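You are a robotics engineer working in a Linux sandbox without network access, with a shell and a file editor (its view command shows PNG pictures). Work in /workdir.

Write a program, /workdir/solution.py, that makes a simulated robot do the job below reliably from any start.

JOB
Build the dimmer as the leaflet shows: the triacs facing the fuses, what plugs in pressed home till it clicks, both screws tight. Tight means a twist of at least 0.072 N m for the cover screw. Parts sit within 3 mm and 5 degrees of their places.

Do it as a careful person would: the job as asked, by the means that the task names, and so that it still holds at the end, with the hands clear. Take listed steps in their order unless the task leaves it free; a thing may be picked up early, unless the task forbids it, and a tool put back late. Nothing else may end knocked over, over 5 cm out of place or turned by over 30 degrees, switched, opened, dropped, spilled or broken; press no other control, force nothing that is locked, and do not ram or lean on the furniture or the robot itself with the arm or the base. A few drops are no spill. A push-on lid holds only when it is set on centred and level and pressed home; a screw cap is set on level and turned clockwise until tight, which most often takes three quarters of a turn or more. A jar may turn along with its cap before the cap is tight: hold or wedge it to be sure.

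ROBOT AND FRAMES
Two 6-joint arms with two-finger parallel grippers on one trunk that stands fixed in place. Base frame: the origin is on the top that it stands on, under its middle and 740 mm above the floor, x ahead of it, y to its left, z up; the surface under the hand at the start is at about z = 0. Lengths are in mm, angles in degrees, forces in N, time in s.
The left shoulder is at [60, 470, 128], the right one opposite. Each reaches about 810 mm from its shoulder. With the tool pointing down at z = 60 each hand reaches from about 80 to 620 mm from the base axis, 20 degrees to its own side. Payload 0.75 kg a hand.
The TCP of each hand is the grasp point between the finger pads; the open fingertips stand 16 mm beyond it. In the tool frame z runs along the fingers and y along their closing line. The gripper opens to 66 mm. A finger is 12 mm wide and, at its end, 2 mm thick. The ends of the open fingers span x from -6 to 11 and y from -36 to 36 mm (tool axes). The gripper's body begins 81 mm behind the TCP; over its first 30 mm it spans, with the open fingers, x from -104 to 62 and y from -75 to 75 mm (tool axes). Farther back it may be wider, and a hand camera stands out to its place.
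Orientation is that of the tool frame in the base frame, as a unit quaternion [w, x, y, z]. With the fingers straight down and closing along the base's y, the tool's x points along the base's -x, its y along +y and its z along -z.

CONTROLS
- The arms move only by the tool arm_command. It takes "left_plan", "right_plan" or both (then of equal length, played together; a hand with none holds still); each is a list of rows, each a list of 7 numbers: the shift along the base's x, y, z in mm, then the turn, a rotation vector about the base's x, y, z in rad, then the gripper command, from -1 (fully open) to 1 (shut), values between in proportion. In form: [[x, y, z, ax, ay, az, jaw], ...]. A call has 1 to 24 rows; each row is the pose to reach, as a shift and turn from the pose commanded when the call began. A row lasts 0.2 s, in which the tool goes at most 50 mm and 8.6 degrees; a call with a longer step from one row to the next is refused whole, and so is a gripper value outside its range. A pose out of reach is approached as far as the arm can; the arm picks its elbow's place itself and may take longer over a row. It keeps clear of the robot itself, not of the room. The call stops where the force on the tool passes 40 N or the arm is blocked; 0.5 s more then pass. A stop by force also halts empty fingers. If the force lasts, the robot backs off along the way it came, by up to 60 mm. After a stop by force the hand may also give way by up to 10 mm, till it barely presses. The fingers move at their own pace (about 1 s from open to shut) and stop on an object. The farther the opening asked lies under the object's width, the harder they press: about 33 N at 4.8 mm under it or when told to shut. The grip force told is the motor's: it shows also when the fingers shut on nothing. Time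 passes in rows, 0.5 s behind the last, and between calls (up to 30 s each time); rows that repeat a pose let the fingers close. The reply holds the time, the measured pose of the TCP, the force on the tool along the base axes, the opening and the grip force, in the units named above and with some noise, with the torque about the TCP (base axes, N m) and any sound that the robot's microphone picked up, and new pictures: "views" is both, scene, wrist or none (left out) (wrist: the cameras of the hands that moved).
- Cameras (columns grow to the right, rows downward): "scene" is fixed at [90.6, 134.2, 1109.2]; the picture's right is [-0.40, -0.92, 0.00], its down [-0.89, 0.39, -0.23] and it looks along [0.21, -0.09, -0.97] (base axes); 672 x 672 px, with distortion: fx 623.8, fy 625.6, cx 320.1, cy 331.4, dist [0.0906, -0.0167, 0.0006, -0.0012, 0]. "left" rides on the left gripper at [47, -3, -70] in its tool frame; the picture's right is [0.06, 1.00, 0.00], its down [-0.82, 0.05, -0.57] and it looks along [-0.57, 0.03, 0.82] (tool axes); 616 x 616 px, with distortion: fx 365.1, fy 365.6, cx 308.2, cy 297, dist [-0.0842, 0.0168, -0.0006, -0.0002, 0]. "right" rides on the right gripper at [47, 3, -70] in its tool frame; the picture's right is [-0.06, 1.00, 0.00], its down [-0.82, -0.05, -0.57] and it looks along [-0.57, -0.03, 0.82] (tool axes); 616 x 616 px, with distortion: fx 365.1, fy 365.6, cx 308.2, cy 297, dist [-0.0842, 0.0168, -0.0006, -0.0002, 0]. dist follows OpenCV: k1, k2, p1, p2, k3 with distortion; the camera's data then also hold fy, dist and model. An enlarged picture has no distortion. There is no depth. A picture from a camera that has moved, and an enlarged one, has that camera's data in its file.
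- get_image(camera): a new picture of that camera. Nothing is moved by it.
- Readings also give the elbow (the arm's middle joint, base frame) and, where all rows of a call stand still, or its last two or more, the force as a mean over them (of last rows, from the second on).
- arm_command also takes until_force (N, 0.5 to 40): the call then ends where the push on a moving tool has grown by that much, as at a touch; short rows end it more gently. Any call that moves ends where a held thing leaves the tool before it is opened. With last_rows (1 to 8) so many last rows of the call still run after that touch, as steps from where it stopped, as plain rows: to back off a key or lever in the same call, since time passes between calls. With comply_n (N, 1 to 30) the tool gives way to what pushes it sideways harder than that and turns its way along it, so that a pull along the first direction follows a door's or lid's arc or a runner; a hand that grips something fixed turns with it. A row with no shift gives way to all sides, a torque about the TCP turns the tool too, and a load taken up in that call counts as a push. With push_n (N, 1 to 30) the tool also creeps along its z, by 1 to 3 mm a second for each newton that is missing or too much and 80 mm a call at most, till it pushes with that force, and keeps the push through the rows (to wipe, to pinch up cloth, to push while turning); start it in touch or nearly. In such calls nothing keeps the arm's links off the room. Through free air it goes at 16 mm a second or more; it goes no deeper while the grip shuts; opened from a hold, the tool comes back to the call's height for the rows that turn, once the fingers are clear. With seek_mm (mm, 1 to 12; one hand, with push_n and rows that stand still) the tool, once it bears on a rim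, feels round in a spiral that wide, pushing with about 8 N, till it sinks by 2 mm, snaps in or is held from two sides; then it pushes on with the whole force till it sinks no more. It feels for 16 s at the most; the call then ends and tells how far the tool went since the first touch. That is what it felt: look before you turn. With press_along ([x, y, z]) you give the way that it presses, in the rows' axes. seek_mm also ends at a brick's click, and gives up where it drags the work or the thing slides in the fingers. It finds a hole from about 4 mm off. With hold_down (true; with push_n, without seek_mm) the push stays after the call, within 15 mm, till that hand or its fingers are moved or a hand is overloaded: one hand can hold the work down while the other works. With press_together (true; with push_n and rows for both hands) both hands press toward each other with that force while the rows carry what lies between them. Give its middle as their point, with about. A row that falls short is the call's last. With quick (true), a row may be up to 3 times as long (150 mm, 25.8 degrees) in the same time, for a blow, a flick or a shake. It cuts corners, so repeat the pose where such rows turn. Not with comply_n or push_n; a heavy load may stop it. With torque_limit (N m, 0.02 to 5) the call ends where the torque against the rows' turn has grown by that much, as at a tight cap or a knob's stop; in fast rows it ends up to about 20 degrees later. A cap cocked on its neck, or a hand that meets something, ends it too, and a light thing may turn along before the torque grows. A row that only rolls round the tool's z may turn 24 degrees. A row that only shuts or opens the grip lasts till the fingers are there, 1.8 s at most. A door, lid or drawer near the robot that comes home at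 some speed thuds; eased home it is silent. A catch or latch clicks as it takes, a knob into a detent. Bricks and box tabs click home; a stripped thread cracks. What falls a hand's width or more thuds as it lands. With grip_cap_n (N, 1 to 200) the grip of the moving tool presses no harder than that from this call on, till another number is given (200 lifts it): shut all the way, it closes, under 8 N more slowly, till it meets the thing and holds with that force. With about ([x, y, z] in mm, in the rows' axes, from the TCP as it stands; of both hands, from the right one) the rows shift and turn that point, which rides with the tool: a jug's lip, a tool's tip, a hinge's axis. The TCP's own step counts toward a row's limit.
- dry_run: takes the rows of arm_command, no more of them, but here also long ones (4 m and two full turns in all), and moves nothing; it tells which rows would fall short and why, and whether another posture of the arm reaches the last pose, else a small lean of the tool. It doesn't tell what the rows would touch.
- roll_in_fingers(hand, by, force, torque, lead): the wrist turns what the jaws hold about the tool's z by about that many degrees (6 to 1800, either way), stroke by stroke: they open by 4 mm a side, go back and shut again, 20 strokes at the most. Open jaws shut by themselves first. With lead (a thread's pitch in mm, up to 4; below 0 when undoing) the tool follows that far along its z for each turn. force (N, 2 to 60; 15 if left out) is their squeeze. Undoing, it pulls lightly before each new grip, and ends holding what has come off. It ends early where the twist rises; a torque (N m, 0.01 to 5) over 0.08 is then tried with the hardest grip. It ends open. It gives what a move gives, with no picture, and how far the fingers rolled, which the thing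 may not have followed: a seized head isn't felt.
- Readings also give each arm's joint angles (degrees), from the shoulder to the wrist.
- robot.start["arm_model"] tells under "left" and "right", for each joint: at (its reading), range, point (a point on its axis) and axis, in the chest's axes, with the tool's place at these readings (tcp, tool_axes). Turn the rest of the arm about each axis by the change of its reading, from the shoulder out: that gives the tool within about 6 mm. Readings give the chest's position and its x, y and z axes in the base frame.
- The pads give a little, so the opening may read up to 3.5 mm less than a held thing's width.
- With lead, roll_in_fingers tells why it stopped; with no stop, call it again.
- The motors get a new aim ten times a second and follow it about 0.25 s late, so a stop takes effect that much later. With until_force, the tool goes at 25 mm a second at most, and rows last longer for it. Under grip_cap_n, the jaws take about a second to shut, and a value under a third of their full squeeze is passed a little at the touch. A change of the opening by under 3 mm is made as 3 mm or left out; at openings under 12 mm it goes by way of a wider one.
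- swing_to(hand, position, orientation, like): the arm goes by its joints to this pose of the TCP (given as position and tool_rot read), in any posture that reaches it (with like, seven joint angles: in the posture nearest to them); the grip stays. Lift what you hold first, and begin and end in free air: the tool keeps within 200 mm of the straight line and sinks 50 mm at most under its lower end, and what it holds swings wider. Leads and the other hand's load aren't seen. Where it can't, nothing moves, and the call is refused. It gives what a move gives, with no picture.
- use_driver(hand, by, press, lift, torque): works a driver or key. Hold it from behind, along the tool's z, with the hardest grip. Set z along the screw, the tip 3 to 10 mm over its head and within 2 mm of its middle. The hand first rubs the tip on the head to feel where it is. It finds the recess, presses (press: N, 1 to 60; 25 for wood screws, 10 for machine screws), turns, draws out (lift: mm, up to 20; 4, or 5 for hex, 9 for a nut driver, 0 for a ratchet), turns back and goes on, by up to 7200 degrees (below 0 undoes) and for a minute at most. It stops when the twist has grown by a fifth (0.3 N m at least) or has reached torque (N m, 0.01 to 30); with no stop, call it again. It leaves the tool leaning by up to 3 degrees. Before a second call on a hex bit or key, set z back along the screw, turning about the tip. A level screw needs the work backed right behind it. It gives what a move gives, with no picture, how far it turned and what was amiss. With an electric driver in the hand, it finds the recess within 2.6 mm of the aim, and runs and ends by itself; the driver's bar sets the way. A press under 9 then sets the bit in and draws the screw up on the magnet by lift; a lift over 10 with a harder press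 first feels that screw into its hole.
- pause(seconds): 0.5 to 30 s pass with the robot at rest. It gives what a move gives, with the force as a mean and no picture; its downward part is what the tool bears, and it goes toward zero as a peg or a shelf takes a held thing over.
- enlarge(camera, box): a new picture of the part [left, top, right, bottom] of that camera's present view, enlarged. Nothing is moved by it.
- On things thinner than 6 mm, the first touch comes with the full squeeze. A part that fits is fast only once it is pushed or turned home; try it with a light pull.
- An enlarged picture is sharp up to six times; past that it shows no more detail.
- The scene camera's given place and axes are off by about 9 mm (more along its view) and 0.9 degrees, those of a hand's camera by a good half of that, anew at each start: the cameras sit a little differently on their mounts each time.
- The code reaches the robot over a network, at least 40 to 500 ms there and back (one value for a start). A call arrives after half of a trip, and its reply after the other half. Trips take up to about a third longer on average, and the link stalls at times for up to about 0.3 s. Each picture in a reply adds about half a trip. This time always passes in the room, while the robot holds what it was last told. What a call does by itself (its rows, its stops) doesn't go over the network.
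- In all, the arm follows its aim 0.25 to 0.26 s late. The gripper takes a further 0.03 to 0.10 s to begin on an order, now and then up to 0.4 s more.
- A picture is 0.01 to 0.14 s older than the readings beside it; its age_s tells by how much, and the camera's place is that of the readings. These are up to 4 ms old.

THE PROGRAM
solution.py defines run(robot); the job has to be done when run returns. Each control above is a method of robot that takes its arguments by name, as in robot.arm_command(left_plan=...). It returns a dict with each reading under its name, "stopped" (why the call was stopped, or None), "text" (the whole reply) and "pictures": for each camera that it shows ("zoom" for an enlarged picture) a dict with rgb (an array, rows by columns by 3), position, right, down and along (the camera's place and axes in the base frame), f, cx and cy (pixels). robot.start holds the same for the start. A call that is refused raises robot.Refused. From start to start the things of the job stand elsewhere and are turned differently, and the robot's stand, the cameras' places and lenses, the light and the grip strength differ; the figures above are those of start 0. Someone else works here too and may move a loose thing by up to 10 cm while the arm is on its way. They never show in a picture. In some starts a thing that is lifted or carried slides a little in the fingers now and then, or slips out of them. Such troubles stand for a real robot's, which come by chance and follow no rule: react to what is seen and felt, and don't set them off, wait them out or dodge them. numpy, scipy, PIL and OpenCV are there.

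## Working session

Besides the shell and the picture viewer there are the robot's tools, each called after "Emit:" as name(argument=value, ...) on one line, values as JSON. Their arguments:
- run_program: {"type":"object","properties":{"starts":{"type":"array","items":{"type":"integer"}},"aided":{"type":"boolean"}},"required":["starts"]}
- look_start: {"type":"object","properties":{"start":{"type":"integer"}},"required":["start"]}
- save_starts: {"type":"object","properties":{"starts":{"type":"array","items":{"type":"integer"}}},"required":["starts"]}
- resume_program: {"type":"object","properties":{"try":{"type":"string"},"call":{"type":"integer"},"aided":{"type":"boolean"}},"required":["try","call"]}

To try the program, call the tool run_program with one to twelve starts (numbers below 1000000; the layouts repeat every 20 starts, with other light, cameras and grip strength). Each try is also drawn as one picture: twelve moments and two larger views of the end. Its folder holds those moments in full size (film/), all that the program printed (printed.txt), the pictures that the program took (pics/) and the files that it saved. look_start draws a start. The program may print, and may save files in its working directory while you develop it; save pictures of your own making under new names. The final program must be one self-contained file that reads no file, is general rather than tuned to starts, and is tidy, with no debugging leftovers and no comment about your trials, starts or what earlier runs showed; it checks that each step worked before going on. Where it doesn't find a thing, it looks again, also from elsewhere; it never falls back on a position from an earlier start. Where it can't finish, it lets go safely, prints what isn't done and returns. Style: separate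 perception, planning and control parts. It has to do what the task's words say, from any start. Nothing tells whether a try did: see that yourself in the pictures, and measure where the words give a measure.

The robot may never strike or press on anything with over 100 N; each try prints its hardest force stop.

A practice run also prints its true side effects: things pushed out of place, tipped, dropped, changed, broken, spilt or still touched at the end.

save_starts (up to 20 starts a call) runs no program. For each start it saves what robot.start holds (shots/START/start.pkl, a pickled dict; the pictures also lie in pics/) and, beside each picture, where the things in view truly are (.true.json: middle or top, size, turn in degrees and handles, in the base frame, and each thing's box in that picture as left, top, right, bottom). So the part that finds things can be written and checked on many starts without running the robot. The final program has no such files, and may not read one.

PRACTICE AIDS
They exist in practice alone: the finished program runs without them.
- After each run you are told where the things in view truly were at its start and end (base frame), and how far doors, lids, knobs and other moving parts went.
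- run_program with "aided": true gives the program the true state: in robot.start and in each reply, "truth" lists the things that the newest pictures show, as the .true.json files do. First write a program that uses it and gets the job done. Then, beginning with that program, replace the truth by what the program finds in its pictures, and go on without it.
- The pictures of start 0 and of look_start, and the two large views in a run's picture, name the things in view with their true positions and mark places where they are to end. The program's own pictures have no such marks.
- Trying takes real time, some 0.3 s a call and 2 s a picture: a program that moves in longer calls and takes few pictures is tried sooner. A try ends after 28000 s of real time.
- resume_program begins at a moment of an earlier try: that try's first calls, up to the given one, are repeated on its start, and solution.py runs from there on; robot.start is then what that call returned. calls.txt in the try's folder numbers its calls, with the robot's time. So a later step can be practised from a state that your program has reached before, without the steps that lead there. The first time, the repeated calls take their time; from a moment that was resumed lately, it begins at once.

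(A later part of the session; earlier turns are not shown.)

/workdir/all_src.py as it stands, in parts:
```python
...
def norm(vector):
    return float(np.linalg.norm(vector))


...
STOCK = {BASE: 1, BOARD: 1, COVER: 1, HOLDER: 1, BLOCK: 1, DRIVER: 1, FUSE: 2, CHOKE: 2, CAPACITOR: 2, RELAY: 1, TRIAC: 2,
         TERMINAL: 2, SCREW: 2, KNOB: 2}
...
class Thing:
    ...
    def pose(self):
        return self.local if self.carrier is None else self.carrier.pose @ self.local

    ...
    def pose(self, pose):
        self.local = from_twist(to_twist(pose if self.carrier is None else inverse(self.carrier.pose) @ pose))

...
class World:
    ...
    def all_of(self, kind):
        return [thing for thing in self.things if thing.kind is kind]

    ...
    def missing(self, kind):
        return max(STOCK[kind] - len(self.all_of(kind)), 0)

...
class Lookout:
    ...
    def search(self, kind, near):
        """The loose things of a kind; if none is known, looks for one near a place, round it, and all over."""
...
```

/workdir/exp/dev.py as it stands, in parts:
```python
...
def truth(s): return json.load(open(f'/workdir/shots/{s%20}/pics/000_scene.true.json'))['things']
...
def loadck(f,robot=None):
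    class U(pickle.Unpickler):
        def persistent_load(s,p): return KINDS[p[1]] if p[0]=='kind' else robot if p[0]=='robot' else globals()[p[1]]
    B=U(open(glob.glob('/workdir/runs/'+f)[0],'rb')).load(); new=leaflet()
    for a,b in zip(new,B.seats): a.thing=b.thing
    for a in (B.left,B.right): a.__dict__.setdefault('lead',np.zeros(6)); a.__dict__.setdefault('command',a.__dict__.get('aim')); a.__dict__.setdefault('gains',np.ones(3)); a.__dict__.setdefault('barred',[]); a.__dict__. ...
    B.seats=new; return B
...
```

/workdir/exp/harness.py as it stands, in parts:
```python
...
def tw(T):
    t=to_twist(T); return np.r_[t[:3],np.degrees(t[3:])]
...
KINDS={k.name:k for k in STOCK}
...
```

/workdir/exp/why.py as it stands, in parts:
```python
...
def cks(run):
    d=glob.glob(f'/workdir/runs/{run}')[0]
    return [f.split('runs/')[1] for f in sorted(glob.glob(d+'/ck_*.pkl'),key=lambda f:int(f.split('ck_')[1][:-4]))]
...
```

Emit:
run_program(starts=[143,150,215,212,203,207])

```text
start 143: the program ran to its end; ended at 137 s after 59 calls; force stops 0; side effects: none; picture: runs/060_start143/film.png
truly, at the start (base frame, mm): dimmer board middle [433.0, 9.0, 31.0], turned -180.0 degrees; ring choke middle [226.0, 225.0, 7.0], turned 87.0 degrees; ring choke middle [266.0, 361.0, 7.0], turned -111.0 degrees; dimmer cover middle [495.0, 447.0, 41.0], turned -90.0 degrees; cartridge fuse middle [285.0, 494.0, 11.0], turned -69.0 degrees; triac module middle [329.0, 433.0, 9.0], turned -58.0 degrees; yellow capacitor middle [238.0, 306.0, 6.0], turned 85.0 degrees; terminal block middle [143.0, 153.0, 7.0], turned -36.0 degrees; black knob middle [120.0, 49.0, 9.0], turned -82.0 degrees; cover screw middle [200.0, 163.0, 3.0], turned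 167.0 degrees; cartridge fuse middle [326.0, 510.0, 11.0], turned -69.0 degrees; triac module middle [268.0, 425.0, 9.0], turned -147.0 degrees; yellow capacitor middle [270.0, 6.0, 6.0], turned -47.0 degrees; terminal block middle [351.0, -111.0, 7.0], turned 24.0 degrees; black knob middle [217.0, 115.0, 9.0], turned 84.0 degrees; cover screw middle [514.0, -144.0, 3.0], turned -41.0 degrees
truly, at the end (base frame, mm): dimmer board middle [433.0, 9.0, 31.0], turned -180.0 degrees; ring choke middle [226.0, 225.0, 7.0], turned 87.0 degrees; ring choke middle [266.0, 361.0, 7.0], turned -111.0 degrees; dimmer cover middle [495.0, 447.0, 41.0], turned -90.0 degrees; cartridge fuse middle [285.0, 494.0, 11.0], turned -69.0 degrees; triac module middle [329.0, 433.0, 9.0], turned -58.0 degrees; yellow capacitor middle [238.0, 306.0, 6.0], turned 85.0 degrees; terminal block middle [143.0, 153.0, 7.0], turned -36.0 degrees; black knob middle [120.0, 49.0, 9.0], turned -82.0 degrees; cover screw middle [200.0, 163.0, 3.0], turned 167.0 degrees; cartridge fuse middle [326.0, 510.0, 11.0], turned -69.0 degrees; triac module middle [268.0, 425.0, 9.0], turned -147.0 degrees; yellow capacitor middle [270.0, 6.0, 6.0], turned -47.0 degrees; terminal block middle [351.0, -111.0, 7.0], turned 24.0 degrees; black knob middle [217.0, 115.0, 9.0], turned 84.0 degrees; cover screw middle [514.0, -144.0, 3.0], turned -41.0 degrees
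The dimmer is built.

start 150: the program ran to its end; ended at 142 s after 53 calls; force stops 0; side effects: none; picture: runs/060_start150/film.png
truly, at the start (base frame, mm): dimmer board middle [452.0, -46.0, 31.0], turned -86.0 degrees; ring choke middle [352.0, 435.0, 7.0], turned -148.0 degrees; ring choke middle [235.0, 312.0, 7.0], turned 60.0 degrees; dimmer cover middle [491.0, 445.0, 41.0], turned -94.0 degrees; cartridge fuse middle [301.0, 489.0, 11.0], turned -74.0 degrees; triac module middle [149.0, 305.0, 9.0], turned -77.0 degrees; yellow capacitor middle [179.0, 9.0, 6.0], turned 174.0 degrees; terminal block middle [294.0, 75.0, 7.0], turned -59.0 degrees; black knob middle [316.0, 1.0, 9.0], turned 162.0 degrees; cover screw middle [380.0, 353.0, 3.0], turned 25.0 degrees; cartridge fuse middle [344.0, 501.0, 11.0], turned -74.0 degrees; triac module middle [250.0, 483.0, 9.0], turned -1.0 degrees; yellow capacitor middle [592.0, 3.0, 6.0], turned -40.0 degrees; terminal block middle [502.0, 99.0, 7.0], turned -70.0 degrees; black knob middle [111.0, -116.0, 9.0], turned 32.0 degrees; cover screw middle [166.0, 118.0, 3.0], turned 104.0 degrees
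truly, at the end (base frame, mm): dimmer board middle [452.0, -46.0, 31.0], turned -86.0 degrees; ring choke middle [352.0, 435.0, 7.0], turned -148.0 degrees; ring choke middle [235.0, 312.0, 7.0], turned 60.0 degrees; dimmer cover middle [491.0, 445.0, 41.0], turned -94.0 degrees; triac module middle [149.0, 305.0, 9.0], turned -77.0 degrees; yellow capacitor middle [179.0, 9.0, 6.0], turned 174.0 degrees; terminal block middle [294.0, 75.0, 7.0], turned -59.0 degrees; black knob middle [316.0, 1.0, 9.0], turned 162.0 degrees; cover screw middle [380.0, 353.0, 3.0], turned 25.0 degrees; triac module middle [250.0, 483.0, 9.0], turned -1.0 degrees; yellow capacitor middle [592.0, 3.0, 6.0], turned -40.0 degrees; terminal block middle [502.0, 99.0, 7.0], turned -70.0 degrees; black knob middle [111.0, -116.0, 9.0], turned 32.0 degrees; cover screw middle [166.0, 118.0, 3.0], turned 104.0 degrees; orange relay middle [199.0, 474.0, 10.0], turned 110.0 degrees; triac test rig middle [375.0, -500.0, 30.0], turned -90.0 degrees
The dimmer is built.

start 215: the program ran to its end; ended at 122 s after 51 calls; force stops 0; side effects: none; picture: runs/060_start215/film.png
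truly, at the start (base frame, mm): dimmer board middle [454.0, -123.0, 31.0], turned -2.0 degrees; ring choke middle [118.0, 150.0, 7.0], turned 155.0 degrees; ring choke middle [228.0, 326.0, 7.0], turned -53.0 degrees; dimmer cover middle [422.0, 416.0, 41.0], turned -178.0 degrees; cartridge fuse middle [227.0, 446.0, 11.0], turned -85.0 degrees; triac module middle [259.0, 382.0, 9.0], turned -130.0 degrees; yellow capacitor middle [286.0, -26.0, 6.0], turned -111.0 degrees; terminal block middle [152.0, 34.0, 7.0], turned 3.0 degrees; black knob middle [72.0, 97.0, 9.0], turned -25.0 degrees; cover screw middle [269.0, 296.0, 3.0], turned 114.0 degrees; cartridge fuse middle [271.0, 449.0, 11.0], turned -85.0 degrees; triac module middle [174.0, 312.0, 9.0], turned 13.0 degrees; yellow capacitor middle [151.0, 97.0, 6.0], turned 173.0 degrees; terminal block middle [401.0, -2.0, 7.0], turned 41.0 degrees; black knob middle [161.0, -122.0, 9.0], turned -16.0 degrees; cover screw middle [215.0, -8.0, 3.0], turned 116.0 degrees
truly, at the end (base frame, mm): dimmer board middle [454.0, -123.0, 31.0], turned -2.0 degrees; ring choke middle [118.0, 150.0, 7.0], turned 155.0 degrees; ring choke middle [228.0, 326.0, 7.0], turned -53.0 degrees; dimmer cover middle [422.0, 416.0, 41.0], turned -178.0 degrees; cartridge fuse middle [227.0, 446.0, 11.0], turned -85.0 degrees; triac module middle [259.0, 382.0, 9.0], turned -130.0 degrees; yellow capacitor middle [286.0, -26.0, 6.0], turned -111.0 degrees; terminal block middle [152.0, 34.0, 7.0], turned 3.0 degrees; black knob middle [72.0, 97.0, 9.0], turned -25.0 degrees; cover screw middle [269.0, 296.0, 3.0], turned 114.0 degrees; cartridge fuse middle [271.0, 449.0, 11.0], turned -85.0 degrees; triac module middle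 [174.0, 312.0, 9.0], turned 13.0 degrees; yellow capacitor middle [151.0, 97.0, 6.0], turned 173.0 degrees; terminal block middle [401.0, -2.0, 7.0], turned 41.0 degrees; black knob middle [161.0, -122.0, 9.0], turned -16.0 degrees; cover screw middle [215.0, -8.0, 3.0], turned 116.0 degrees
The dimmer is built.

start 212: the program ran to its end; ended at 129 s after 51 calls; force stops 0; side effects: none; picture: runs/060_start212/film.png
truly, at the start (base frame, mm): dimmer board middle [436.0, 6.0, 31.0], turned -11.0 degrees; ring choke middle [372.0, 398.0, 7.0], turned -148.0 degrees; ring choke middle [192.0, 232.0, 7.0], turned 120.0 degrees; dimmer cover middle [491.0, 453.0, 41.0], turned -88.0 degrees; cartridge fuse middle [173.0, 454.0, 11.0], turned -79.0 degrees; triac module middle [136.0, 194.0, 9.0], turned -61.0 degrees; yellow capacitor middle [136.0, 72.0, 6.0], turned -8.0 degrees; terminal block middle [84.0, 94.0, 7.0], turned -27.0 degrees; black knob middle [179.0, -129.0, 9.0], turned 118.0 degrees; cover screw middle [286.0, 382.0, 3.0], turned -169.0 degrees; cartridge fuse middle [216.0, 463.0, 11.0], turned -79.0 degrees; triac module middle [196.0, 298.0, 9.0], turned -179.0 degrees; yellow capacitor middle [228.0, 98.0, 6.0], turned 151.0 degrees; terminal block middle [243.0, 47.0, 7.0], turned -79.0 degrees; black knob middle [305.0, 56.0, 9.0], turned 168.0 degrees; cover screw middle [487.0, 128.0, 3.0], turned 33.0 degrees
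truly, at the end (base frame, mm): dimmer board middle [436.0, 6.0, 31.0], turned -11.0 degrees; ring choke middle [372.0, 398.0, 7.0], turned -148.0 degrees; ring choke middle [192.0, 232.0, 7.0], turned 120.0 degrees; dimmer cover middle [491.0, 453.0, 41.0], turned -88.0 degrees; cartridge fuse middle [173.0, 454.0, 11.0], turned -79.0 degrees; triac module middle [136.0, 194.0, 9.0], turned -61.0 degrees; yellow capacitor middle [136.0, 72.0, 6.0], turned -8.0 degrees; terminal block middle [84.0, 94.0, 7.0], turned -27.0 degrees; black knob middle [179.0, -129.0, 9.0], turned 118.0 degrees; cover screw middle [286.0, 382.0, 3.0], turned -169.0 degrees; cartridge fuse middle [216.0, 463.0, 11.0], turned -79.0 degrees; triac module middle [196.0, 298.0, 9.0], turned -179.0 degrees; yellow capacitor middle [228.0, 98.0, 6.0], turned 151.0 degrees; terminal block middle [243.0, 47.0, 7.0], turned -79.0 degrees; black knob middle [305.0, 56.0, 9.0], turned 168.0 degrees; cover screw middle [487.0, 128.0, 3.0], turned 33.0 degrees
The dimmer is built.

start 203: the program ran to its end; ended at 135 s after 59 calls; force stops 0; side effects: none; picture: runs/060_start203/film.png
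truly, at the start (base frame, mm): dimmer board middle [433.0, 9.0, 31.0], turned -180.0 degrees; ring choke middle [226.0, 225.0, 7.0], turned 87.0 degrees; ring choke middle [266.0, 361.0, 7.0], turned -111.0 degrees; dimmer cover middle [495.0, 447.0, 41.0], turned -90.0 degrees; cartridge fuse middle [285.0, 494.0, 11.0], turned -69.0 degrees; triac module middle [329.0, 433.0, 9.0], turned -58.0 degrees; yellow capacitor middle [238.0, 306.0, 6.0], turned 85.0 degrees; terminal block middle [143.0, 153.0, 7.0], turned -36.0 degrees; black knob middle [120.0, 49.0, 9.0], turned -82.0 degrees; cover screw middle [200.0, 163.0, 3.0], turned 167.0 degrees; cartridge fuse middle [326.0, 510.0, 11.0], turned -69.0 degrees; triac module middle [268.0, 425.0, 9.0], turned -147.0 degrees; yellow capacitor middle [270.0, 6.0, 6.0], turned -47.0 degrees; terminal block middle [351.0, -111.0, 7.0], turned 24.0 degrees; black knob middle [217.0, 115.0, 9.0], turned 84.0 degrees; cover screw middle [514.0, -144.0, 3.0], turned -41.0 degrees
truly, at the end (base frame, mm): dimmer board middle [433.0, 9.0, 31.0], turned -180.0 degrees; ring choke middle [226.0, 225.0, 7.0], turned 87.0 degrees; ring choke middle [266.0, 361.0, 7.0], turned -111.0 degrees; dimmer cover middle [495.0, 447.0, 41.0], turned -90.0 degrees; cartridge fuse middle [285.0, 494.0, 11.0], turned -69.0 degrees; triac module middle [329.0, 433.0, 9.0], turned -58.0 degrees; yellow capacitor middle [238.0, 306.0, 6.0], turned 85.0 degrees; terminal block middle [143.0, 153.0, 7.0], turned -36.0 degrees; black knob middle [120.0, 49.0, 9.0], turned -82.0 degrees; cover screw middle [200.0, 163.0, 3.0], turned 167.0 degrees; cartridge fuse middle [326.0, 510.0, 11.0], turned -69.0 degrees; triac module middle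 [268.0, 425.0, 9.0], turned -147.0 degrees; yellow capacitor middle [270.0, 6.0, 6.0], turned -47.0 degrees; terminal block middle [351.0, -111.0, 7.0], turned 24.0 degrees; black knob middle [217.0, 115.0, 9.0], turned 84.0 degrees; cover screw middle [514.0, -144.0, 3.0], turned -41.0 degrees
The dimmer is built.

start 207: the program ran to its end; ended at 126 s after 56 calls; force stops 0; side effects: none; picture: runs/060_start207/film.png
truly, at the start (base frame, mm): dimmer board middle [378.0, -62.0, 31.0], turned 141.0 degrees; ring choke middle [267.0, 353.0, 7.0], turned 79.0 degrees; ring choke middle [317.0, 314.0, 7.0], turned 57.0 degrees; dimmer cover middle [447.0, 412.0, 41.0], turned -93.0 degrees; cartridge fuse middle [250.0, 417.0, 11.0], turned -53.0 degrees; yellow capacitor middle [175.0, 108.0, 6.0], turned -98.0 degrees; terminal block middle [125.0, 111.0, 7.0], turned -137.0 degrees; black knob middle [146.0, 176.0, 9.0], turned 110.0 degrees; cover screw middle [195.0, 160.0, 3.0], turned 63.0 degrees; cartridge fuse middle [285.0, 444.0, 11.0], turned -53.0 degrees; triac module middle [438.0, 270.0, 9.0], turned -90.0 degrees; yellow capacitor middle [256.0, 301.0, 6.0], turned 102.0 degrees; terminal block middle [134.0, 63.0, 7.0], turned 17.0 degrees; black knob middle [153.0, -35.0, 9.0], turned -179.0 degrees; cover screw middle [438.0, 84.0, 3.0], turned 99.0 degrees; orange relay middle [114.0, 244.0, 10.0], turned -149.0 degrees
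truly, at the end (base frame, mm): dimmer board middle [378.0, -62.0, 31.0], turned 141.0 degrees; ring choke middle [267.0, 353.0, 7.0], turned 79.0 degrees; ring choke middle [317.0, 314.0, 7.0], turned 57.0 degrees; dimmer cover middle [447.0, 412.0, 41.0], turned -93.0 degrees; cartridge fuse middle [250.0, 417.0, 11.0], turned -53.0 degrees; triac module middle [89.0, 309.0, 9.0], turned -45.0 degrees; yellow capacitor middle [175.0, 108.0, 6.0], turned -98.0 degrees; terminal block middle [125.0, 111.0, 7.0], turned -137.0 degrees; black knob middle [146.0, 176.0, 9.0], turned 110.0 degrees; cover screw middle [195.0, 160.0, 3.0], turned 63.0 degrees; cartridge fuse middle [285.0, 444.0, 11.0], turned -53.0 degrees; triac module middle [438.0, 270.0, 9.0], turned -90.0 degrees; yellow capacitor middle [256.0, 301.0, 6.0], turned 102.0 degrees; terminal block middle [134.0, 63.0, 7.0], turned 17.0 degrees; black knob middle [153.0, -35.0, 9.0], turned -179.0 degrees; cover screw middle [438.0, 84.0, 3.0], turned 99.0 degrees
The dimmer is built.
```

```bash
cd /workdir && for s in 143 150 215 212 203 207; do echo == $s; grep -v cand runs/060_start$s/log.txt | grep -v "  app" | cut -c1-200 | head -8; head -3 runs/060_start$s/calls.txt | tr '\n' ' '; done; cat exp/why.py | head -20; cat > exp/t_w.py <<'E'
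from why import *
NAMES={'dimmer board':'board','ring choke':'choke','cartridge fuse':'fuse','yellow capacitor':'capacitor','triac module':'triac','terminal block':'terminal block','cover screw':'screw','black knob':'knob','dimmer cover':'cover'}
for run in sys.argv[1:]:
    B=loadck(cks(run)[0]); W=B.world; n=int(run.split('start')[1]); bad=[]; ds=[]
    for th in truth(n):
        k=NAMES.get(th['name']) or ('relay' if 'relay' in th['name'] else None)
        if k:
            d=min([norm(x.pose[:2,3]-th['centre'][:2]) for x in W.all_of(KINDS[k])],default=999); ds.append(d)
            if d>14: bad.append((k,th['centre'],round(d)))
    print(run,'missing',[k.name for k in STOCK if W.missing(k)],'median %.1f'%np.median(ds),bad,B.left.offsets,flush=True)
E
./py exp/t_w.py 060_start143 060_start150 060_start215 060_start212 060_start203 060_start207
```

```text
== 143
[0|0] STEP 0 find the parts real 0 cpu 1
[29|69] GAINS left [0.96 1.01 1.03]
[53|109] CHECKPOINT 53
[59|137] END rss 220 cpu 21 real 144
1 1.2 s swing_to 2 2.8 s arm_command 3 2.9 s get_image == 150
[0|0] STEP 0 find the parts real 0 cpu 1
[23|67] GAINS left [1.   0.99 1.01]
[47|113] CHECKPOINT 47
[53|142] END rss 222 cpu 20 real 136
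1 2.5 s swing_to 2 4.9 s arm_command 3 5.3 s get_image == 215
[0|0] STEP 0 find the parts real 0 cpu 1
[21|56] GAINS left [0.95 1.   1.04]
[46|98] CHECKPOINT 46
[51|122] END rss 222 cpu 21 real 120
1 2.3 s swing_to 2 3.8 s arm_command 3 4.0 s get_image == 212
[0|0] STEP 0 find the parts real 0 cpu 1
[22|62] GAINS left [0.94 1.   1.06]
[46|104] CHECKPOINT 46
[51|129] END rss 220 cpu 21 real 122
1 2.2 s swing_to 2 3.8 s arm_command 3 4.1 s get_image == 203
[0|0] STEP 0 find the parts real 0 cpu 1
[29|68] GAINS left [0.99 1.   1.01]
[53|107] CHECKPOINT 53
[59|135] END rss 222 cpu 22 real 140
1 1.1 s swing_to 2 3.1 s arm_command 3 3.2 s get_image == 207
[0|0] STEP 0 find the parts real 0 cpu 1
[27|66] GAINS left [0.96 1.01 1.03]
[51|102] CHECKPOINT 51
[56|126] END rss 223 cpu 23 real 141
1 1.1 s swing_to 2 2.5 s arm_command 3 2.5 s get_image from dev import *
import dev, collections
def cks(run):
    d=glob.glob(f'/workdir/runs/{run}')[0]
    return [f.split('runs/')[1] for f in sorted(glob.glob(d+'/ck_*.pkl'),key=lambda f:int(f.split('ck_')[1][:-4]))]
def reason(pl,arm,tool,opening,*left_out):
    j=backward(arm.side,tool)
    if j is None: return 'far'
    q=j-arm.offsets
    if not allowed(q): return 'joint%s'%np.where((q<=LOWEST)|(q>=HIGHEST))[0]
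    T,pr=pl.terrain(arm,*left_out),pl.probe(opening)
    if T.clearance(pr,tool)<=0: return 'terrain'
    if arm.reach(moved(tool,45*UP)) is None: return 'above'
    if T.clearance(pr,tool,2)<=-100: return 'tall'
    if not arm.permitted(j,pr): return 'permit'
    return 'ok'
def mapimg(B,arm=None):
    T=Terrain(B.world,arm or B.left); h=T.layers[0]; s=B.world.strange_heights()
    im=cv2.applyColorMap(np.uint8(np.clip(np.sqrt(h)*22,0,255)),cv2.COLORMAP_VIRIDIS); im[s>0]=im[s>0]*0.6+np.array([0,0,100])
    im=np.ascontiguousarray(im[::-1,::-1])
060_start143 missing [] median 4.8 [] [-0.59  0.29 -0.16 -0.65 -1.29 -2.14]
060_start150 missing [] median 1.2 [] [-0.22  0.17  0.08  0.21 -0.61  3.48]
060_start215 missing [] median 12.5 [('board', [454.0, -123.0, 31.0], 17), ('terminal block', [401.0, -2.0, 7.0], 16), ('knob', [161.0, -122.0, 9.0], 16), ('screw', [215.0, -8.0, 3.0], 18)] [ 0.47 -0.09 -0.18 -4.11  1.94 -3.32]
060_start212 missing [] median 3.2 [] [-0.43  0.6  -0.43  2.58  0.24  1.2 ]
060_start203 missing [] median 4.4 [] [-0.69  0.41 -0.27 -0.58 -1.28 -1.97]
060_start207 missing [] median 20.1 [('board', [378.0, -62.0, 31.0], 25), ('choke', [267.0, 353.0, 7.0], 18), ('choke', [317.0, 314.0, 7.0], 18), ('cover', [447.0, 412.0, 41.0], 19), ('fuse', [250.0, 417.0, 11.0], 16), ('triac', [89.0, 309.0, 9.0], 16), ('capacitor', [175.0, 108.0, 6.0], 21), ('terminal block', [125.0, 111.0, 7.0], 22), ('knob', [146.0, 176.0, 9.0], 20), ('screw', [195.0, 160.0, 3.0], 17), ('fuse', [285.0, 444.0, 11.0], 20), ('triac', [438.0, 270.0, 9.0], 21), ('capacitor', [256.0, 301.0, 6.0], 19), ('terminal block', [134.0, 63.0, 7.0], 21), ('knob', [153.0, -35.0, 9.0], 24), ('screw', [438.0, 84.0, 3.0], 26)] [-0.63  0.55 -0.35  5.28 -3.81 -3.18]
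```

```bash
cd /workdir && cat > exp/t_w2.py <<'E'
from why import *
NAMES={'dimmer board':'board','ring choke':'choke','cartridge fuse':'fuse','yellow capacitor':'capacitor','triac module':'triac','terminal block':'terminal block','cover screw':'screw','black knob':'knob','dimmer cover':'cover'}
for run in sys.argv[1:]:
    B=loadck(cks(run)[0]); W=B.world; n=int(run.split('start')[1]); A=[];T=[]
    for th in truth(n):
        k=NAMES.get(th['name']) or ('relay' if 'relay' in th['name'] else None)
        if k and k not in('screw','board') and W.all_of(KINDS[k]):
            x=min(W.all_of(KINDS[k]),key=lambda x:norm(x.pose[:2,3]-th['centre'][:2])); A.append(complex(*x.pose[:2,3])-(60+470j)); T.append(complex(*th['centre'][:2])-(60+470j))
    A,T=np.array(A),np.array(T); M=np.c_[T,np.ones(len(T))]; c=np.linalg.lstsq(M,A,rcond=None)[0]
    print(run,'scale %.3f rot %.1f shift'%(abs(c[0]),np.degrees(np.angle(c[0]))),np.round(c[1],1),'res',np.abs(M@c-A).round(0).max(),B.left.offsets,tw(B.left.calibration.mount),len(B.left.calibration.sightings),flush=True)
E
./py exp/t_w2.py 060_start143 060_start150 060_start215 060_start212 060_start203 060_start207 058_start14{1,4,5,6,7,8,9} 058_start15{1,5,9}
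```

```text
060_start143 scale 1.000 rot -0.8 shift (5+0.4j) res 1.0 [-0.59  0.29 -0.16 -0.65 -1.29 -2.14] [-3.68 -3.89  0.83 -0.35  0.49 -0.19] 7
060_start150 scale 0.999 rot -0.2 shift (1.1+1.1j) res 1.0 [-0.22  0.17  0.08  0.21 -0.61  3.48] [  5.08  -1.42 -10.79  -0.49   0.64   0.16] 7
060_start215 scale 0.999 rot -0.7 shift (-6.4-5.6j) res 2.0 [ 0.47 -0.09 -0.18 -4.11  1.94 -3.32] [-3.99  2.4   5.15  0.25 -0.55 -0.49] 7
060_start212 scale 1.001 rot 0.3 shift (-0.6+2.3j) res 2.0 [-0.43  0.6  -0.43  2.58  0.24  1.2 ] [  9.62   5.08 -13.63   0.26   0.06  -0.18] 7
060_start203 scale 1.001 rot -0.9 shift (4+0.5j) res 4.0 [-0.69  0.41 -0.27 -0.58 -1.28 -1.97] [ 2.15  1.68  7.42  0.13  0.5  -0.23] 7
060_start207 scale 1.001 rot 0.9 shift (15.1+3.5j) res 5.0 [-0.63  0.55 -0.35  5.28 -3.81 -3.18] [ 1.71  2.18 -3.62 -0.04 -0.24 -0.32] 7
058_start141 scale 0.999 rot -0.1 shift (0.3-1.8j) res 2.0 [ 0.52  0.25 -0.48 -1.94  0.34  1.87] [ 3.63 -5.3  -5.54  0.15  0.   -0.43] 7
058_start144 scale 0.999 rot -0.7 shift (3.6-2.3j) res 2.0 [-0.18  0.18 -0.32 -1.97 -0.32 -2.24] [-8.07 -0.85  6.59  0.27  0.36  0.31] 7
058_start145 scale 0.999 rot -0.6 shift (1.3-1.2j) res 1.0 [ 0.24  0.12 -0.19 -2.65  0.01 -1.87] [-3.19 -3.31 -0.61 -0.29 -0.09  0.1 ] 7
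058_start146 scale 1.001 rot -0.7 shift (-3.3-3.5j) res 1.0 [ 0.41  0.08 -0.04 -3.63  0.49  1.79] [-5.97  5.34 -0.44  0.62  0.17  0.13] 7
058_start147 scale 1.002 rot 0.6 shift (15.7+4.3j) res 2.0 [-0.69  0.43 -0.22  5.15 -3.84 -2.75] [ 2.23  1.37 -2.26  0.27 -0.3   0.15] 7
058_start148 scale 0.999 rot -0.2 shift (3.3-1.9j) res 1.0 [ 0.17  0.06  0.14 -1.01 -1.18 -4.73] [ 1.62  5.37  3.    0.34 -0.58 -0.08] 7
058_start149 scale 1.000 rot 0.8 shift (4.3+3j) res 1.0 [-0.61  0.28  0.08  4.6  -1.61 -0.56] [ 4.47  1.23 -6.24 -0.06 -0.14  0.22] 7
058_start151 scale 1.001 rot -0.0 shift (10.6-1.5j) res 1.0 [ 0.51  0.09 -0.26 -1.66 -2.72  1.21] [ 3.94  1.36 -6.05 -0.06 -0.53  0.24] 7
058_start155 scale 0.999 rot -1.2 shift (-7.4-5.7j) res 2.0 [-0.06 -0.25  0.01 -4.1   1.87 -3.52] [-2.5  -1.6  -1.93  0.14  0.66 -0.03] 7
058_start159 scale 1.000 rot 1.3 shift (-2.1+4.4j) res 1.0 [-0.47  0.4  -0.02  5.3   0.21 -2.68] [ 3.87  1.06 -2.11 -0.14 -0.72 -0.32] 7
```

```bash
cd /workdir && ./lg 058_start149 "stops so far|cand|app" | awk -F'[[|]' '$2>=75 && $2<=112' | cut -c1-170; ./lg 058_start146 "stops so far|cand" | awk -F'[[|]' '$2>=84 && $2<=92' | cut -c1-170;  ./lg 058_start148 "stops so far|cand|app" | grep -B22 "TROUBLE" | cut -c1-150 | head -40; grep -h "held fuse" runs/05[2-8]*/log.txt | sed -E 's/ +/ /g' | cut -d' ' -f4- | awk '{print}' | sort | uniq | head -90 | paste - - | cut -c1-160
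```

```text
[77|189] measure fuse 0.77 90 0.88 [0.13 0.05 0.66] [0.92 0.89 -1.21]
[80|196] at grasp [0.35 -0.63 -0.06 0.07 0.01 0.43] [1.3 -0.2 4.2]
[81|198] gripped 8.8 9.6 30.9
[84|205] held fuse 0.86 89 [-1.49 0.13 2.49 -0. -1.1 0.03] 8.8
[84|205] carrier board 0.62 558 [-0.91 0.04 -0.59 -0.17 -0.23 0.03]
[88|216] lowered -0.8 [-0.36 0.98 1.55] [0. 0.9 7.1]
[89|218] pressed 12 [-0.81 -0.1 -1.48] [2.3 -1.94 11.13]
[90|220] pressed 20 [-0.63 -0.1 -2.08] [1.15 -1.53 18.14]
[91|222] pressed 26 [-0.59 -0.07 -2.24] [-0.68 0.11 23.63]
[97|235] lowered 6.0 [0.03 -0.11 6.39] [-0.4 -1. 2.7]
[98|237] lowered -0.8 [0.44 0.44 3.21] [-0.6 0.3 11.1]
[99|239] pressed 16 [-0.2 -0. -0.1] [2.52 -2.43 19.17]
[100|241] pressed 24 [-0.3 -0.01 -0.2] [0.13 -0.95 27.25]
[101|242] pressed 30 [-0.3 -0. -0.3] [0.19 -0.45 33.73]
[102|244] pressed 36 [-0.41 -0.01 -0.4] [1.52 -2.07 38.16]
[104|248] TROUBLE 2 fit the fuse the fuse does not click
[111|258] carrier board 0.79 715 [0.25 -0.95 0.21 0.21 -0.05 -0.18]
[111|258] MOVE left fuse [355.89 269.81 25.61] cost 35 lean 30 30 [120. 160. 5.]
[85|196] held fuse 0.67 77 [-2.41 -0.41 4.41 0.01 -8.89 0.01] 8.6
[85|196] carrier board 0.79 379 [-0.13 -0.45 0.94 -0.3 -0.08 0.11]
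[90|209] lowered -0.8 [-0.31 0.44 -0.17] [-0.4 0.1 2.6]
[91|211] pressed 12 [-0.92 0.79 -2.48] [2.05 -1.58 9.98]
[92|213] pressed 20 [-1.11 0.79 -2.98] [2.34 -1.27 18.23]
[358|838] twins [-92.11 -203.8]
[360|843] at grasp [0.79 -0.75 -0.39 0.38 0.25 0.12] [-0.2 -1. 2.9]
[361|844] gripped 24.8 26 33.3
[365|856] held triac 0.41 171 [-0.69 -0.25 6.76 0.62 -6.5 -0.11] 24.8
[365|856] carrier board 0.62 371 [0.1 -0.25 0.25 0.13 0.02 0.25]
[370|869] lowered -0.8 [0.38 0.52 4.06] [-1.3 0.8 9.3]
[371|871] pressed 12 [0.1 0. -0.2] [1.03 -1.02 15.63]
[372|873] pressed 20 [0.21 -0.1 -0.29] [1.86 -1.61 22.07]
[373|875] pressed 26 [0.42 -0.09 -0.48] [1.43 -1.43 25.8]
[376|879] held triac 0.4 165 [-0.18 -0. 0.14 -0.27 0.37 0.05] 24.8
[376|879] carrier board 0.55 381 [-0.15 -0.52 0.02 0.07 -0.07 -0.29]
[378|884] lowered -0.8 [-0.34 0.81 3.46] [-4. 3.2 8.7]
[379|886] pressed 12 [0.31 0.1 -0.19] [3.4 -2.49 17.17]
[380|888] pressed 20 [0.52 0.31 -0.48] [1.54 -0.87 22.42]
[381|890] pressed 26 [2.23 0.52 -2.47] [6.63 -4.46 23.03]
[387|903] lowered 6.0 [0.26 0.76 5.33] [-0.4 0.1 2.7]
[388|904] lowered -0.8 [0.56 0.29 -0.16] [2.1 -2. 3.]
[389|906] pressed 16 [-4.44 4.52 -16.01] [-0.7 0.19 1.61]
[390|908] pressed 24 [-7.17 6.93 -23.07] [1.23 -1.42 2.91]
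[391|910] pressed 30 [-8.28 8.04 -27.9] [0.93 -1.27 4.9]
[392|912] pressed 36 [-8.28 8.14 -27.9] [4.56 -3.69 14.25]
[394|916] arm_command heard: pop
[394|916] TROUBLE 10 fit the triac the triac does not click
0.31 32 [ 0.61 0. 0.14 -0.89 -2.91 -1.08] 8.6	0.4 37 [ 0.33 0.04 0.27 -0.18 0.2 -0.25] 8.6
0.41 46 [ 0.21 0.3 0.22 -0.13 0.48 -0.22] 8.8	0.41 46 [-0.27 -0.32 0.13 -0. 0.13 -0.01] 8.6
0.47 61 [-0.17 -0.02 -0.23 0.02 1.71 -0.15] 8.6	0.49 63 [-0.51 -0.18 -0.56 0. -0.94 0.17] 8.6
0.53 71 [-0.33 0.22 0.34 0. -0.73 -0.23] 8.6	0.54 50 [ 0.29 -0.3 0.17 -0.68 0.4 1.17] 8.8
0.54 57 [-0.38 0.27 0.29 -0.04 0.52 -0.06] 8.8	0.54 61 [ 0.51 0.05 0.23 0. -0.35 -0.32] 8.6
0.54 73 [ 0.43 0.15 0.09 0. 0.88 -0.04] 8.7	0.54 83 [-0.5 -0.03 -0.37 0. 2.51 -0.41] 8.6
0.56 68 [ 1.31 0.04 0.78 0. 0.88 -0.21] 8.5	0.57 57 [-0.02 -0.21 0.88 0.57 0.58 -0.97] 8.4
0.57 62 [-0.43 -0.17 -0.14 0. -0.35 0.43] 8.6	0.57 72 [ 0.04 0.12 0.21 0. 0.33 -0.17] 8.6
0.57 79 [-0.5 -0.13 -0.33 -0. 0.08 -0.47] 8.7	0.58 77 [ 0.36 -0.13 0.17 0. 0.04 -0.17] 8.7
0.58 77 [-0.14 -0.2 0.66 0. -0.31 0. ] 8.6	0.59 82 [-0.06 -0.17 -0.01 0. 0.29 -0.04] 8.7
0.6 72 [ 0.98 -0.04 0.33 -0. 0.09 0. ] 8.6	0.6 73 [-0.01 0.11 0.38 0. 0.69 0.02] 8.8
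0.6 81 [ 0.1 0.24 0.35 -0.07 0.7 0.39] 8.6	0.62 80 [0.35 0.19 0.41 0. 0.59 0.18] 8.7
0.62 82 [ 0.32 -0.23 0.35 0. 1.19 -0.09] 8.6	0.62 83 [ 0.31 0.18 0.03 0. 0.1 -0.16] 8.6
0.63 72 [ 0.23 0.12 0.28 0. 0.96 -0.17] 8.6	0.63 81 [ 0.18 0.07 -0.18 -0. -0.14 -0.63] 8.6
0.64 98 [ 0.35 -0.06 -0.39 -0. -0.48 -0.2 ] 8.7	0.65 83 [ 0.41 -0.07 -0.37 0. -0.47 -0.14] 8.7
0.65 86 [ 0.28 -0.15 -0.19 -0. 0.12 -0.24] 8.6	0.65 89 [ 0.22 -0.28 -0.01 0. 0.12 -0.08] 8.6
0.66 100 [-0.22 -0.07 -0.36 -0. 0.32 -0.17] 8.7	0.66 102 [ 0.22 -0.09 -0.17 0. 0.16 0.1 ] 8.6
0.66 102 [ 0.33 -0.13 -0.21 0. -0.12 0.02] 8.5	0.66 89 [-0.12 -0.26 0.06 0. 0.57 0.13] 8.6
0.66 93 [ 0.16 0.14 -0.04 -0. -0.46 -0. ] 8.6	0.67 77 [-2.41 -0.41 4.41 0.01 -8.89 0.01] 8.6
0.67 77 [0.04 0.18 0.36 0. 1.17 0.04] 8.5	0.67 83 [ 0.07 0.03 -0.13 -0. 0.62 -0.41] 8.6
0.67 88 [ 0.09 -0.2 -0.15 0. 0.69 0.18] 8.4	0.67 92 [-0.24 0.27 0.52 0. 0.37 0.22] 8.8
0.68 80 [-0.16 -0.04 0.16 0.03 0.9 -0.19] 8.6	0.68 87 [-0.16 0.18 0.19 -0. -0.02 -0.11] 8.8
0.68 88 [ 0.26 0.2 0.28 -0. -0.28 -0.01] 8.6	0.68 90 [ 0.29 -0.15 0.39 0. 0.36 -0.15] 8.7
0.69 53 [ 0.26 0.19 -0.12 -0.35 -0.31 -0.29] 8.6	0.69 77 [ 0.2 -0.01 0.33 -0.03 -0.27 0.16] 8.6
0.69 81 [-0.25 -0.19 0.22 -0.11 0.88 0.64] 8.6	0.69 87 [ 0.37 0.27 -0.21 -0. -0.4 -0.29] 8.4
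0.69 87 [-0.13 0.02 0.27 0. 1.76 -0.21] 8.5	0.69 94 [-0.14 0.26 0.09 0. 0.4 0.04] 8.8
0.7 88 [-0.33 0.06 -1. 0.01 7.5 -0.01] 8.7	0.71 87 [ 0.12 -0.02 0.16 0. 0.51 0.07] 8.6
0.72 87 [-0.02 0.23 -0.4 0. 0.67 -0.07] 8.4	0.72 92 [0.26 0.25 0.44 0. 0.71 0.12] 8.5
0.72 93 [-0.07 0.09 0.31 -0.06 0.57 -0.35] 8.6	0.72 95 [ 0.02 0.4 -0.28 -0. -0.38 0.42] 8.6
0.73 100 [-0.18 0.11 -0.05 0. 1.01 0.19] 8.7	0.76 87 [ 0.2 -0.06 0.2 0. 0.5 -0.09] 8.6
0.77 105 [-0.03 0.04 0.14 0.01 0.66 0.06] 8.7	0.77 88 [0.2 0.08 0.57 0. 1.18 0.39] 8.6
0.78 97 [ 0.25 0.13 -0.07 -0. 0.17 -0.32] 8.6	0.78 97 [ 0.61 0.16 -0.06 -0. -0.17 0.06] 8.6
0.8 95 [ 0.27 -0.06 0. 0. 0.35 -0.23] 8.7	0.86 89 [-1.49 0.13 2.49 -0. -1.1 0.03] 8.8
0.88 76 [-0.84 0.15 0.03 -0.18 -7.23 -0.31] 8.4	
```

```bash
cd /workdir && ./lg 058_start148 "stops so far|cand|app|lowered" | awk -F'[[|]' '$2>=392 && $2<=470' | cut -c1-150; grep -c pop runs/05[0-9]*/log.txt | grep -v ":0"; grep -h "heard" runs/05[2-8]*/log.txt | sed -E 's/.*heard: //; s/\|.*//' | sort | uniq -c | sort -rn | head; grep -B6 -A1 "heard: pop" runs/05[2-7]*/log.txt | grep -v "  app" | sed -E 's/ +/ /g' | cut -c1-160 | head -50
```

```text
[392|912] pressed 36 [-8.28 8.14 -27.9] [4.56 -3.69 14.25]
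[394|916] arm_command heard: pop
[394|916] TROUBLE 10 fit the triac the triac does not click
[401|926] carrier board 0.68 615 [0.44 -0.52 0.6 -0.04 0.01 -0.13]
[401|926] gone triac [417.73 166.84 33.6]
[401|926] MOVE left triac [489.43 159.77 9.] cost 30 lean 0 0 [340. 400. 9.]
[403|934] measure triac 0.93 396 0.88 [-0.02 -0.02 -0.54] [0.69 -0.56 -1.32]
[404|934] twins [-4.94 -253.01]
[406|940] at grasp [-0.26 -0.18 -1.36 0.1 0.19 0.13] [-0.5 -0.1 2.1]
[407|941] gripped 32.8 34 32.8
[411|950] held triac 0.63 352 [0.37 0.01 0.69 0.08 -0.13 -0.35] 32.8
[415|958] MOVE left triac [340. 400. 9.] cost 13 lean 40 50 [320. 400. 17.]
[418|966] measure triac 0.63 333 0.82 [0.01 0.02 -0.14] [-0.6 -3.73 -0.79]
[419|966] twins [52.37 -475.88]
[421|971] at grasp [0.15 0.39 -0.86 -0.21 0.03 -0.14] [0.4 0.1 2.6]
[422|973] gripped 24.8 26 32.7
[426|983] held triac 0.61 284 [0.08 -0.23 0.07 -0.09 -0.38 -0.19] 24.8
[430|991] MOVE left triac [320. 400. 17.] cost 0 lean 0 0 True
[433|998] measure triac 0.66 215 0.77 [-0.02 -0.01 -0.11] [-1.72 -0.02 -0.7]
[434|998] twins [-116.44 -249.59]
[436|1003] at grasp [-0.87 0.2 -0.29 -0. -0.02 0.17] [1.2 -0.7 3.7]
[437|1004] gripped 24.8 26 33.3
[441|1014] held triac 0.49 209 [-0.17 -0.21 0.31 -0.19 -0.83 -0.06] 24.8
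[441|1014] carrier board 0.62 338 [-0.7 0.12 0.33 0.15 -0.04 -0.13]
[447|1028] arm_command heard: snap
[447|1028] pressed 12 [-0.1 0.21 -1.] [3.31 -3.6 16.6]
[450|1034] CHECKPOINT 450
[450|1034] STEP 11 fit the terminal block real 1008 cpu 72
[450|1034] MOVE left terminal block [307.3 -61.79 7.1] cost 26 lean 45 45 [120. 60. 10.5]
[453|1041] measure terminal block 0.91 223 0.92 [0.03 0.04 0.04] [0.23 0.71 -1.07]
[454|1041] twins [-52.09 -190.88]
[457|1049] at grasp [0.73 0.05 -0.66 -0.14 0.2 0.13] [-0.4 -0.9 2.6]
[458|1050] gripped 28.9 30 33.2
[462|1061] held terminal block 0.78 190 [-1.52 -0.27 2.64 0.63 0.11 -0.73] 28.9
[467|1069] MOVE left terminal block [120. 60. 10.5] cost 0 lean 0 0 True
[469|1074] measure terminal block 0.84 165 0.94 [0.03 0.01 0.26] [0.62 -0.23 -0.17]
[470|1074] twins [-12.75 -123.39]
runs/050_start106/log.txt:1
runs/058_start148/log.txt:1
    241 snap
      1 pop
```

```bash
cd /workdir && cat > exp/t_slip.py <<'E'
import re,glob,collections,numpy as np
rows=[]
for f in sorted(glob.glob('/workdir/runs/05[0-8]_start*/log.txt')):
    L=[re.sub(r'\s+',' ',l) for l in open(f) if ' app ' not in l and 'cand' not in l]
    i=0
    for i,l in enumerate(L):
        m=re.search(r'MOVE left (.*?) \[.*True',l)
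        if not m: continue
        seg=[]
        for x in L[i+1:]:
            if 'MOVE' in x or 'STEP' in x: break
            seg.append(x)
        held=[re.search(r'held .*? ([\d.]+) (\d+) \[(.*?)\]',x) for x in seg if ' held ' in x]
        if not held: continue
        v=np.array(held[0][3].split(),float); tr=[x.split(m[1],1)[-1].strip() for x in seg if 'TROUBLE' in x]
        rows.append((m[1],np.linalg.norm(v[[0,2]]),abs(v[4]),float(held[0][1]),len(held),tr,f.split('/')[-2],v))
c=collections.Counter()
for k,d,a,q,n,tr,run,v in rows:
    big=d>2 or a>4
    c[k,big,'trouble' if tr else 'first' if n<=1+(k=='cover') else 'later']+=1
    if (big or tr) and k not in('screw',): print(run,k,'d %.1f a %.1f q %.2f'%(d,a,q),v[[0,2]],n,tr)
for k in sorted(c): print(k,c[k],end='; ')
E
./py exp/t_slip.py; grep -B8 -A1 "heard.*pop" runs/050_start106/log.txt | grep -v "  app" | sed -E 's/ +/ /g' | cut -c1-160
```

```text
[431|1109] lowered -0.8 [ 0.07 -0.25 3.82] [-4.5 2. 18. ]
[432|1111] arm_command heard: snap
[433|1112] held terminal block 0.55 125 [ 0.67 0.06 0.86 0.46 -3.23 -0.42] 28.9
[433|1112] carrier base 0.62 315 [ 0.1 -0.17 0.36 -0.3 -0.13 -0.1 ]
[437|1124] arm_command heard: popTraceback (most recent call last):
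  File "/workdir/exp/t_slip.py", line 15, in <module>
    v=np.array(held[0][3].split(),float); tr=[x.split(m[1],1)[-1].strip() for x in seg if 'TROUBLE' in x]
               ~~~~~~~^^^
TypeError: 'NoneType' object is not subscriptable
```

```bash
cd /workdir && sed -i "s/for x in seg if ' held ' in x\]/for x in seg if '] held ' in x]/" exp/t_slip.py && ./py exp/t_slip.py
```

```text
050_start101 capacitor d 6.0 a 3.9 q 0.60 [0.18 6.02] 1 []
050_start101 triac d 0.7 a 3.0 q 0.40 [0.61 0.39] 7 ['the triac does not go in']
050_start103 choke d 9.9 a 9.0 q 0.71 [-1.66  9.72] 1 []
050_start103 triac d 0.5 a 2.0 q 0.38 [0.36 0.32] 7 ['the triac does not go in']
050_start104 choke d 5.6 a 2.5 q 0.55 [-3.18  4.56] 1 []
050_start104 terminal block d 4.2 a 0.5 q 0.48 [-0.19  4.19] 1 []
050_start106 choke d 5.1 a 8.0 q 0.64 [-3.04  4.04] 1 []
050_start108 choke d 0.6 a 0.1 q 0.27 [-0.15  0.55] 1 ['the choke is not in the hand as it should be']
050_start108 cover d 2.2 a 0.0 q 0.24 [0.26 2.22] 1 ['the cover is not in the hand as it should be']
052_start111 board d 3.2 a 3.4 q 0.70 [ 1.79 -2.69] 1 []
052_start114 choke d 6.6 a 8.7 q 0.61 [-4.15  5.17] 1 []
052_start115 choke d 6.8 a 14.5 q 0.49 [-3.18  6.05] 1 []
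052_start122 capacitor d 6.8 a 0.9 q 0.62 [-5.52  4.  ] 1 ['the capacitor does not click']
052_start122 capacitor d 1.5 a 4.6 q 0.50 [-0.37  1.44] 1 ['the capacitor does not click']
054_start134 choke d 7.0 a 6.8 q 0.60 [-3.93  5.85] 1 []
054_start136 fuse d 0.4 a 0.7 q 0.60 [0.1  0.35] 2 ['the fuse does not click']
054_start138 choke d 1.8 a 7.6 q 0.69 [-0.57  1.67] 1 []
054_start142 cover d 1.5 a 1.5 q 0.13 [-1.18  0.86] 1 ['the cover is not in the hand as it should be']
055_start104 cover d 6.5 a 0.1 q 0.86 [0.08 6.51] 2 []
058_start141 board d 0.9 a 1.7 q 0.15 [0.55 0.66] 1 ['the board is not in the hand as it should be']
058_start141 board d 2.6 a 13.5 q 0.40 [ 0.44 -2.56] 1 ['the board is not in the hand as it should be']
058_start141 board d 1.0 a 11.2 q 0.73 [-0.05  0.99] 1 ['the board is not in the hand as it should be']
058_start141 board d 0.7 a 2.0 q 0.14 [0.55 0.36] 1 ['the board is not in the hand as it should be']
058_start141 triac d 0.3 a 4.1 q 0.42 [-0.32  0.02] 1 []
058_start146 fuse d 5.0 a 8.9 q 0.67 [-2.41  4.41] 1 ['the fuse does not click']
058_start147 choke d 4.2 a 10.9 q 0.59 [-0.12  4.15] 1 []
058_start147 relay d 3.4 a 0.6 q 0.81 [0.75 3.32] 1 []
058_start148 triac d 6.8 a 6.5 q 0.41 [-0.69  6.76] 2 ['the triac does not click']
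058_start149 fuse d 2.9 a 1.1 q 0.86 [-1.49  2.49] 1 ['the fuse does not click']
058_start155 choke d 2.2 a 6.8 q 0.53 [-0.94  2.04] 1 []
('board', np.False_, 'first') 36; ('board', np.False_, 'trouble') 2; ('board', np.True_, 'first') 1; ('board', np.True_, 'trouble') 2; ('capacitor', np.False_, 'first') 63; ('capacitor', np.True_, 'first') 1; ('capacitor', np.True_, 'trouble') 2; ('choke', np.False_, 'first') 57; ('choke', np.False_, 'trouble') 1; ('choke', np.True_, 'first') 9; ('cover', np.False_, 'first') 44; ('cover', np.False_, 'later') 3; ('cover', np.False_, 'trouble') 1; ('cover', np.True_, 'first') 1; ('cover', np.True_, 'trouble') 1; ('fuse', np.False_, 'first') 66; ('fuse', np.False_, 'later') 5; ('fuse', np.False_, 'trouble') 1; ('fuse', np.True_, 'trouble') 2; ('knob', np.False_, 'first') 50; ('knob', np.False_, 'later') 2; ('relay', np.False_, 'first') 30; ('relay', np.False_, 'later') 1; ('relay', np.True_, 'first') 1; ('screw', np.False_, 'first') 39; ('screw', np.False_, 'later') 19; ('screw', np.False_, 'trouble') 27; ('screw', np.True_, 'first') 9; ('screw', np.True_, 'later') 2; ('screw', np.True_, 'trouble') 1; ('terminal block', np.False_, 'first') 59; ('terminal block', np.False_, 'later') 4; ('terminal block', np.True_, 'first') 1; ('triac', np.False_, 'first') 63; ('triac', np.False_, 'trouble') 2; ('triac', np.True_, 'first') 1; ('triac', np.True_, 'trouble') 1; 
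```

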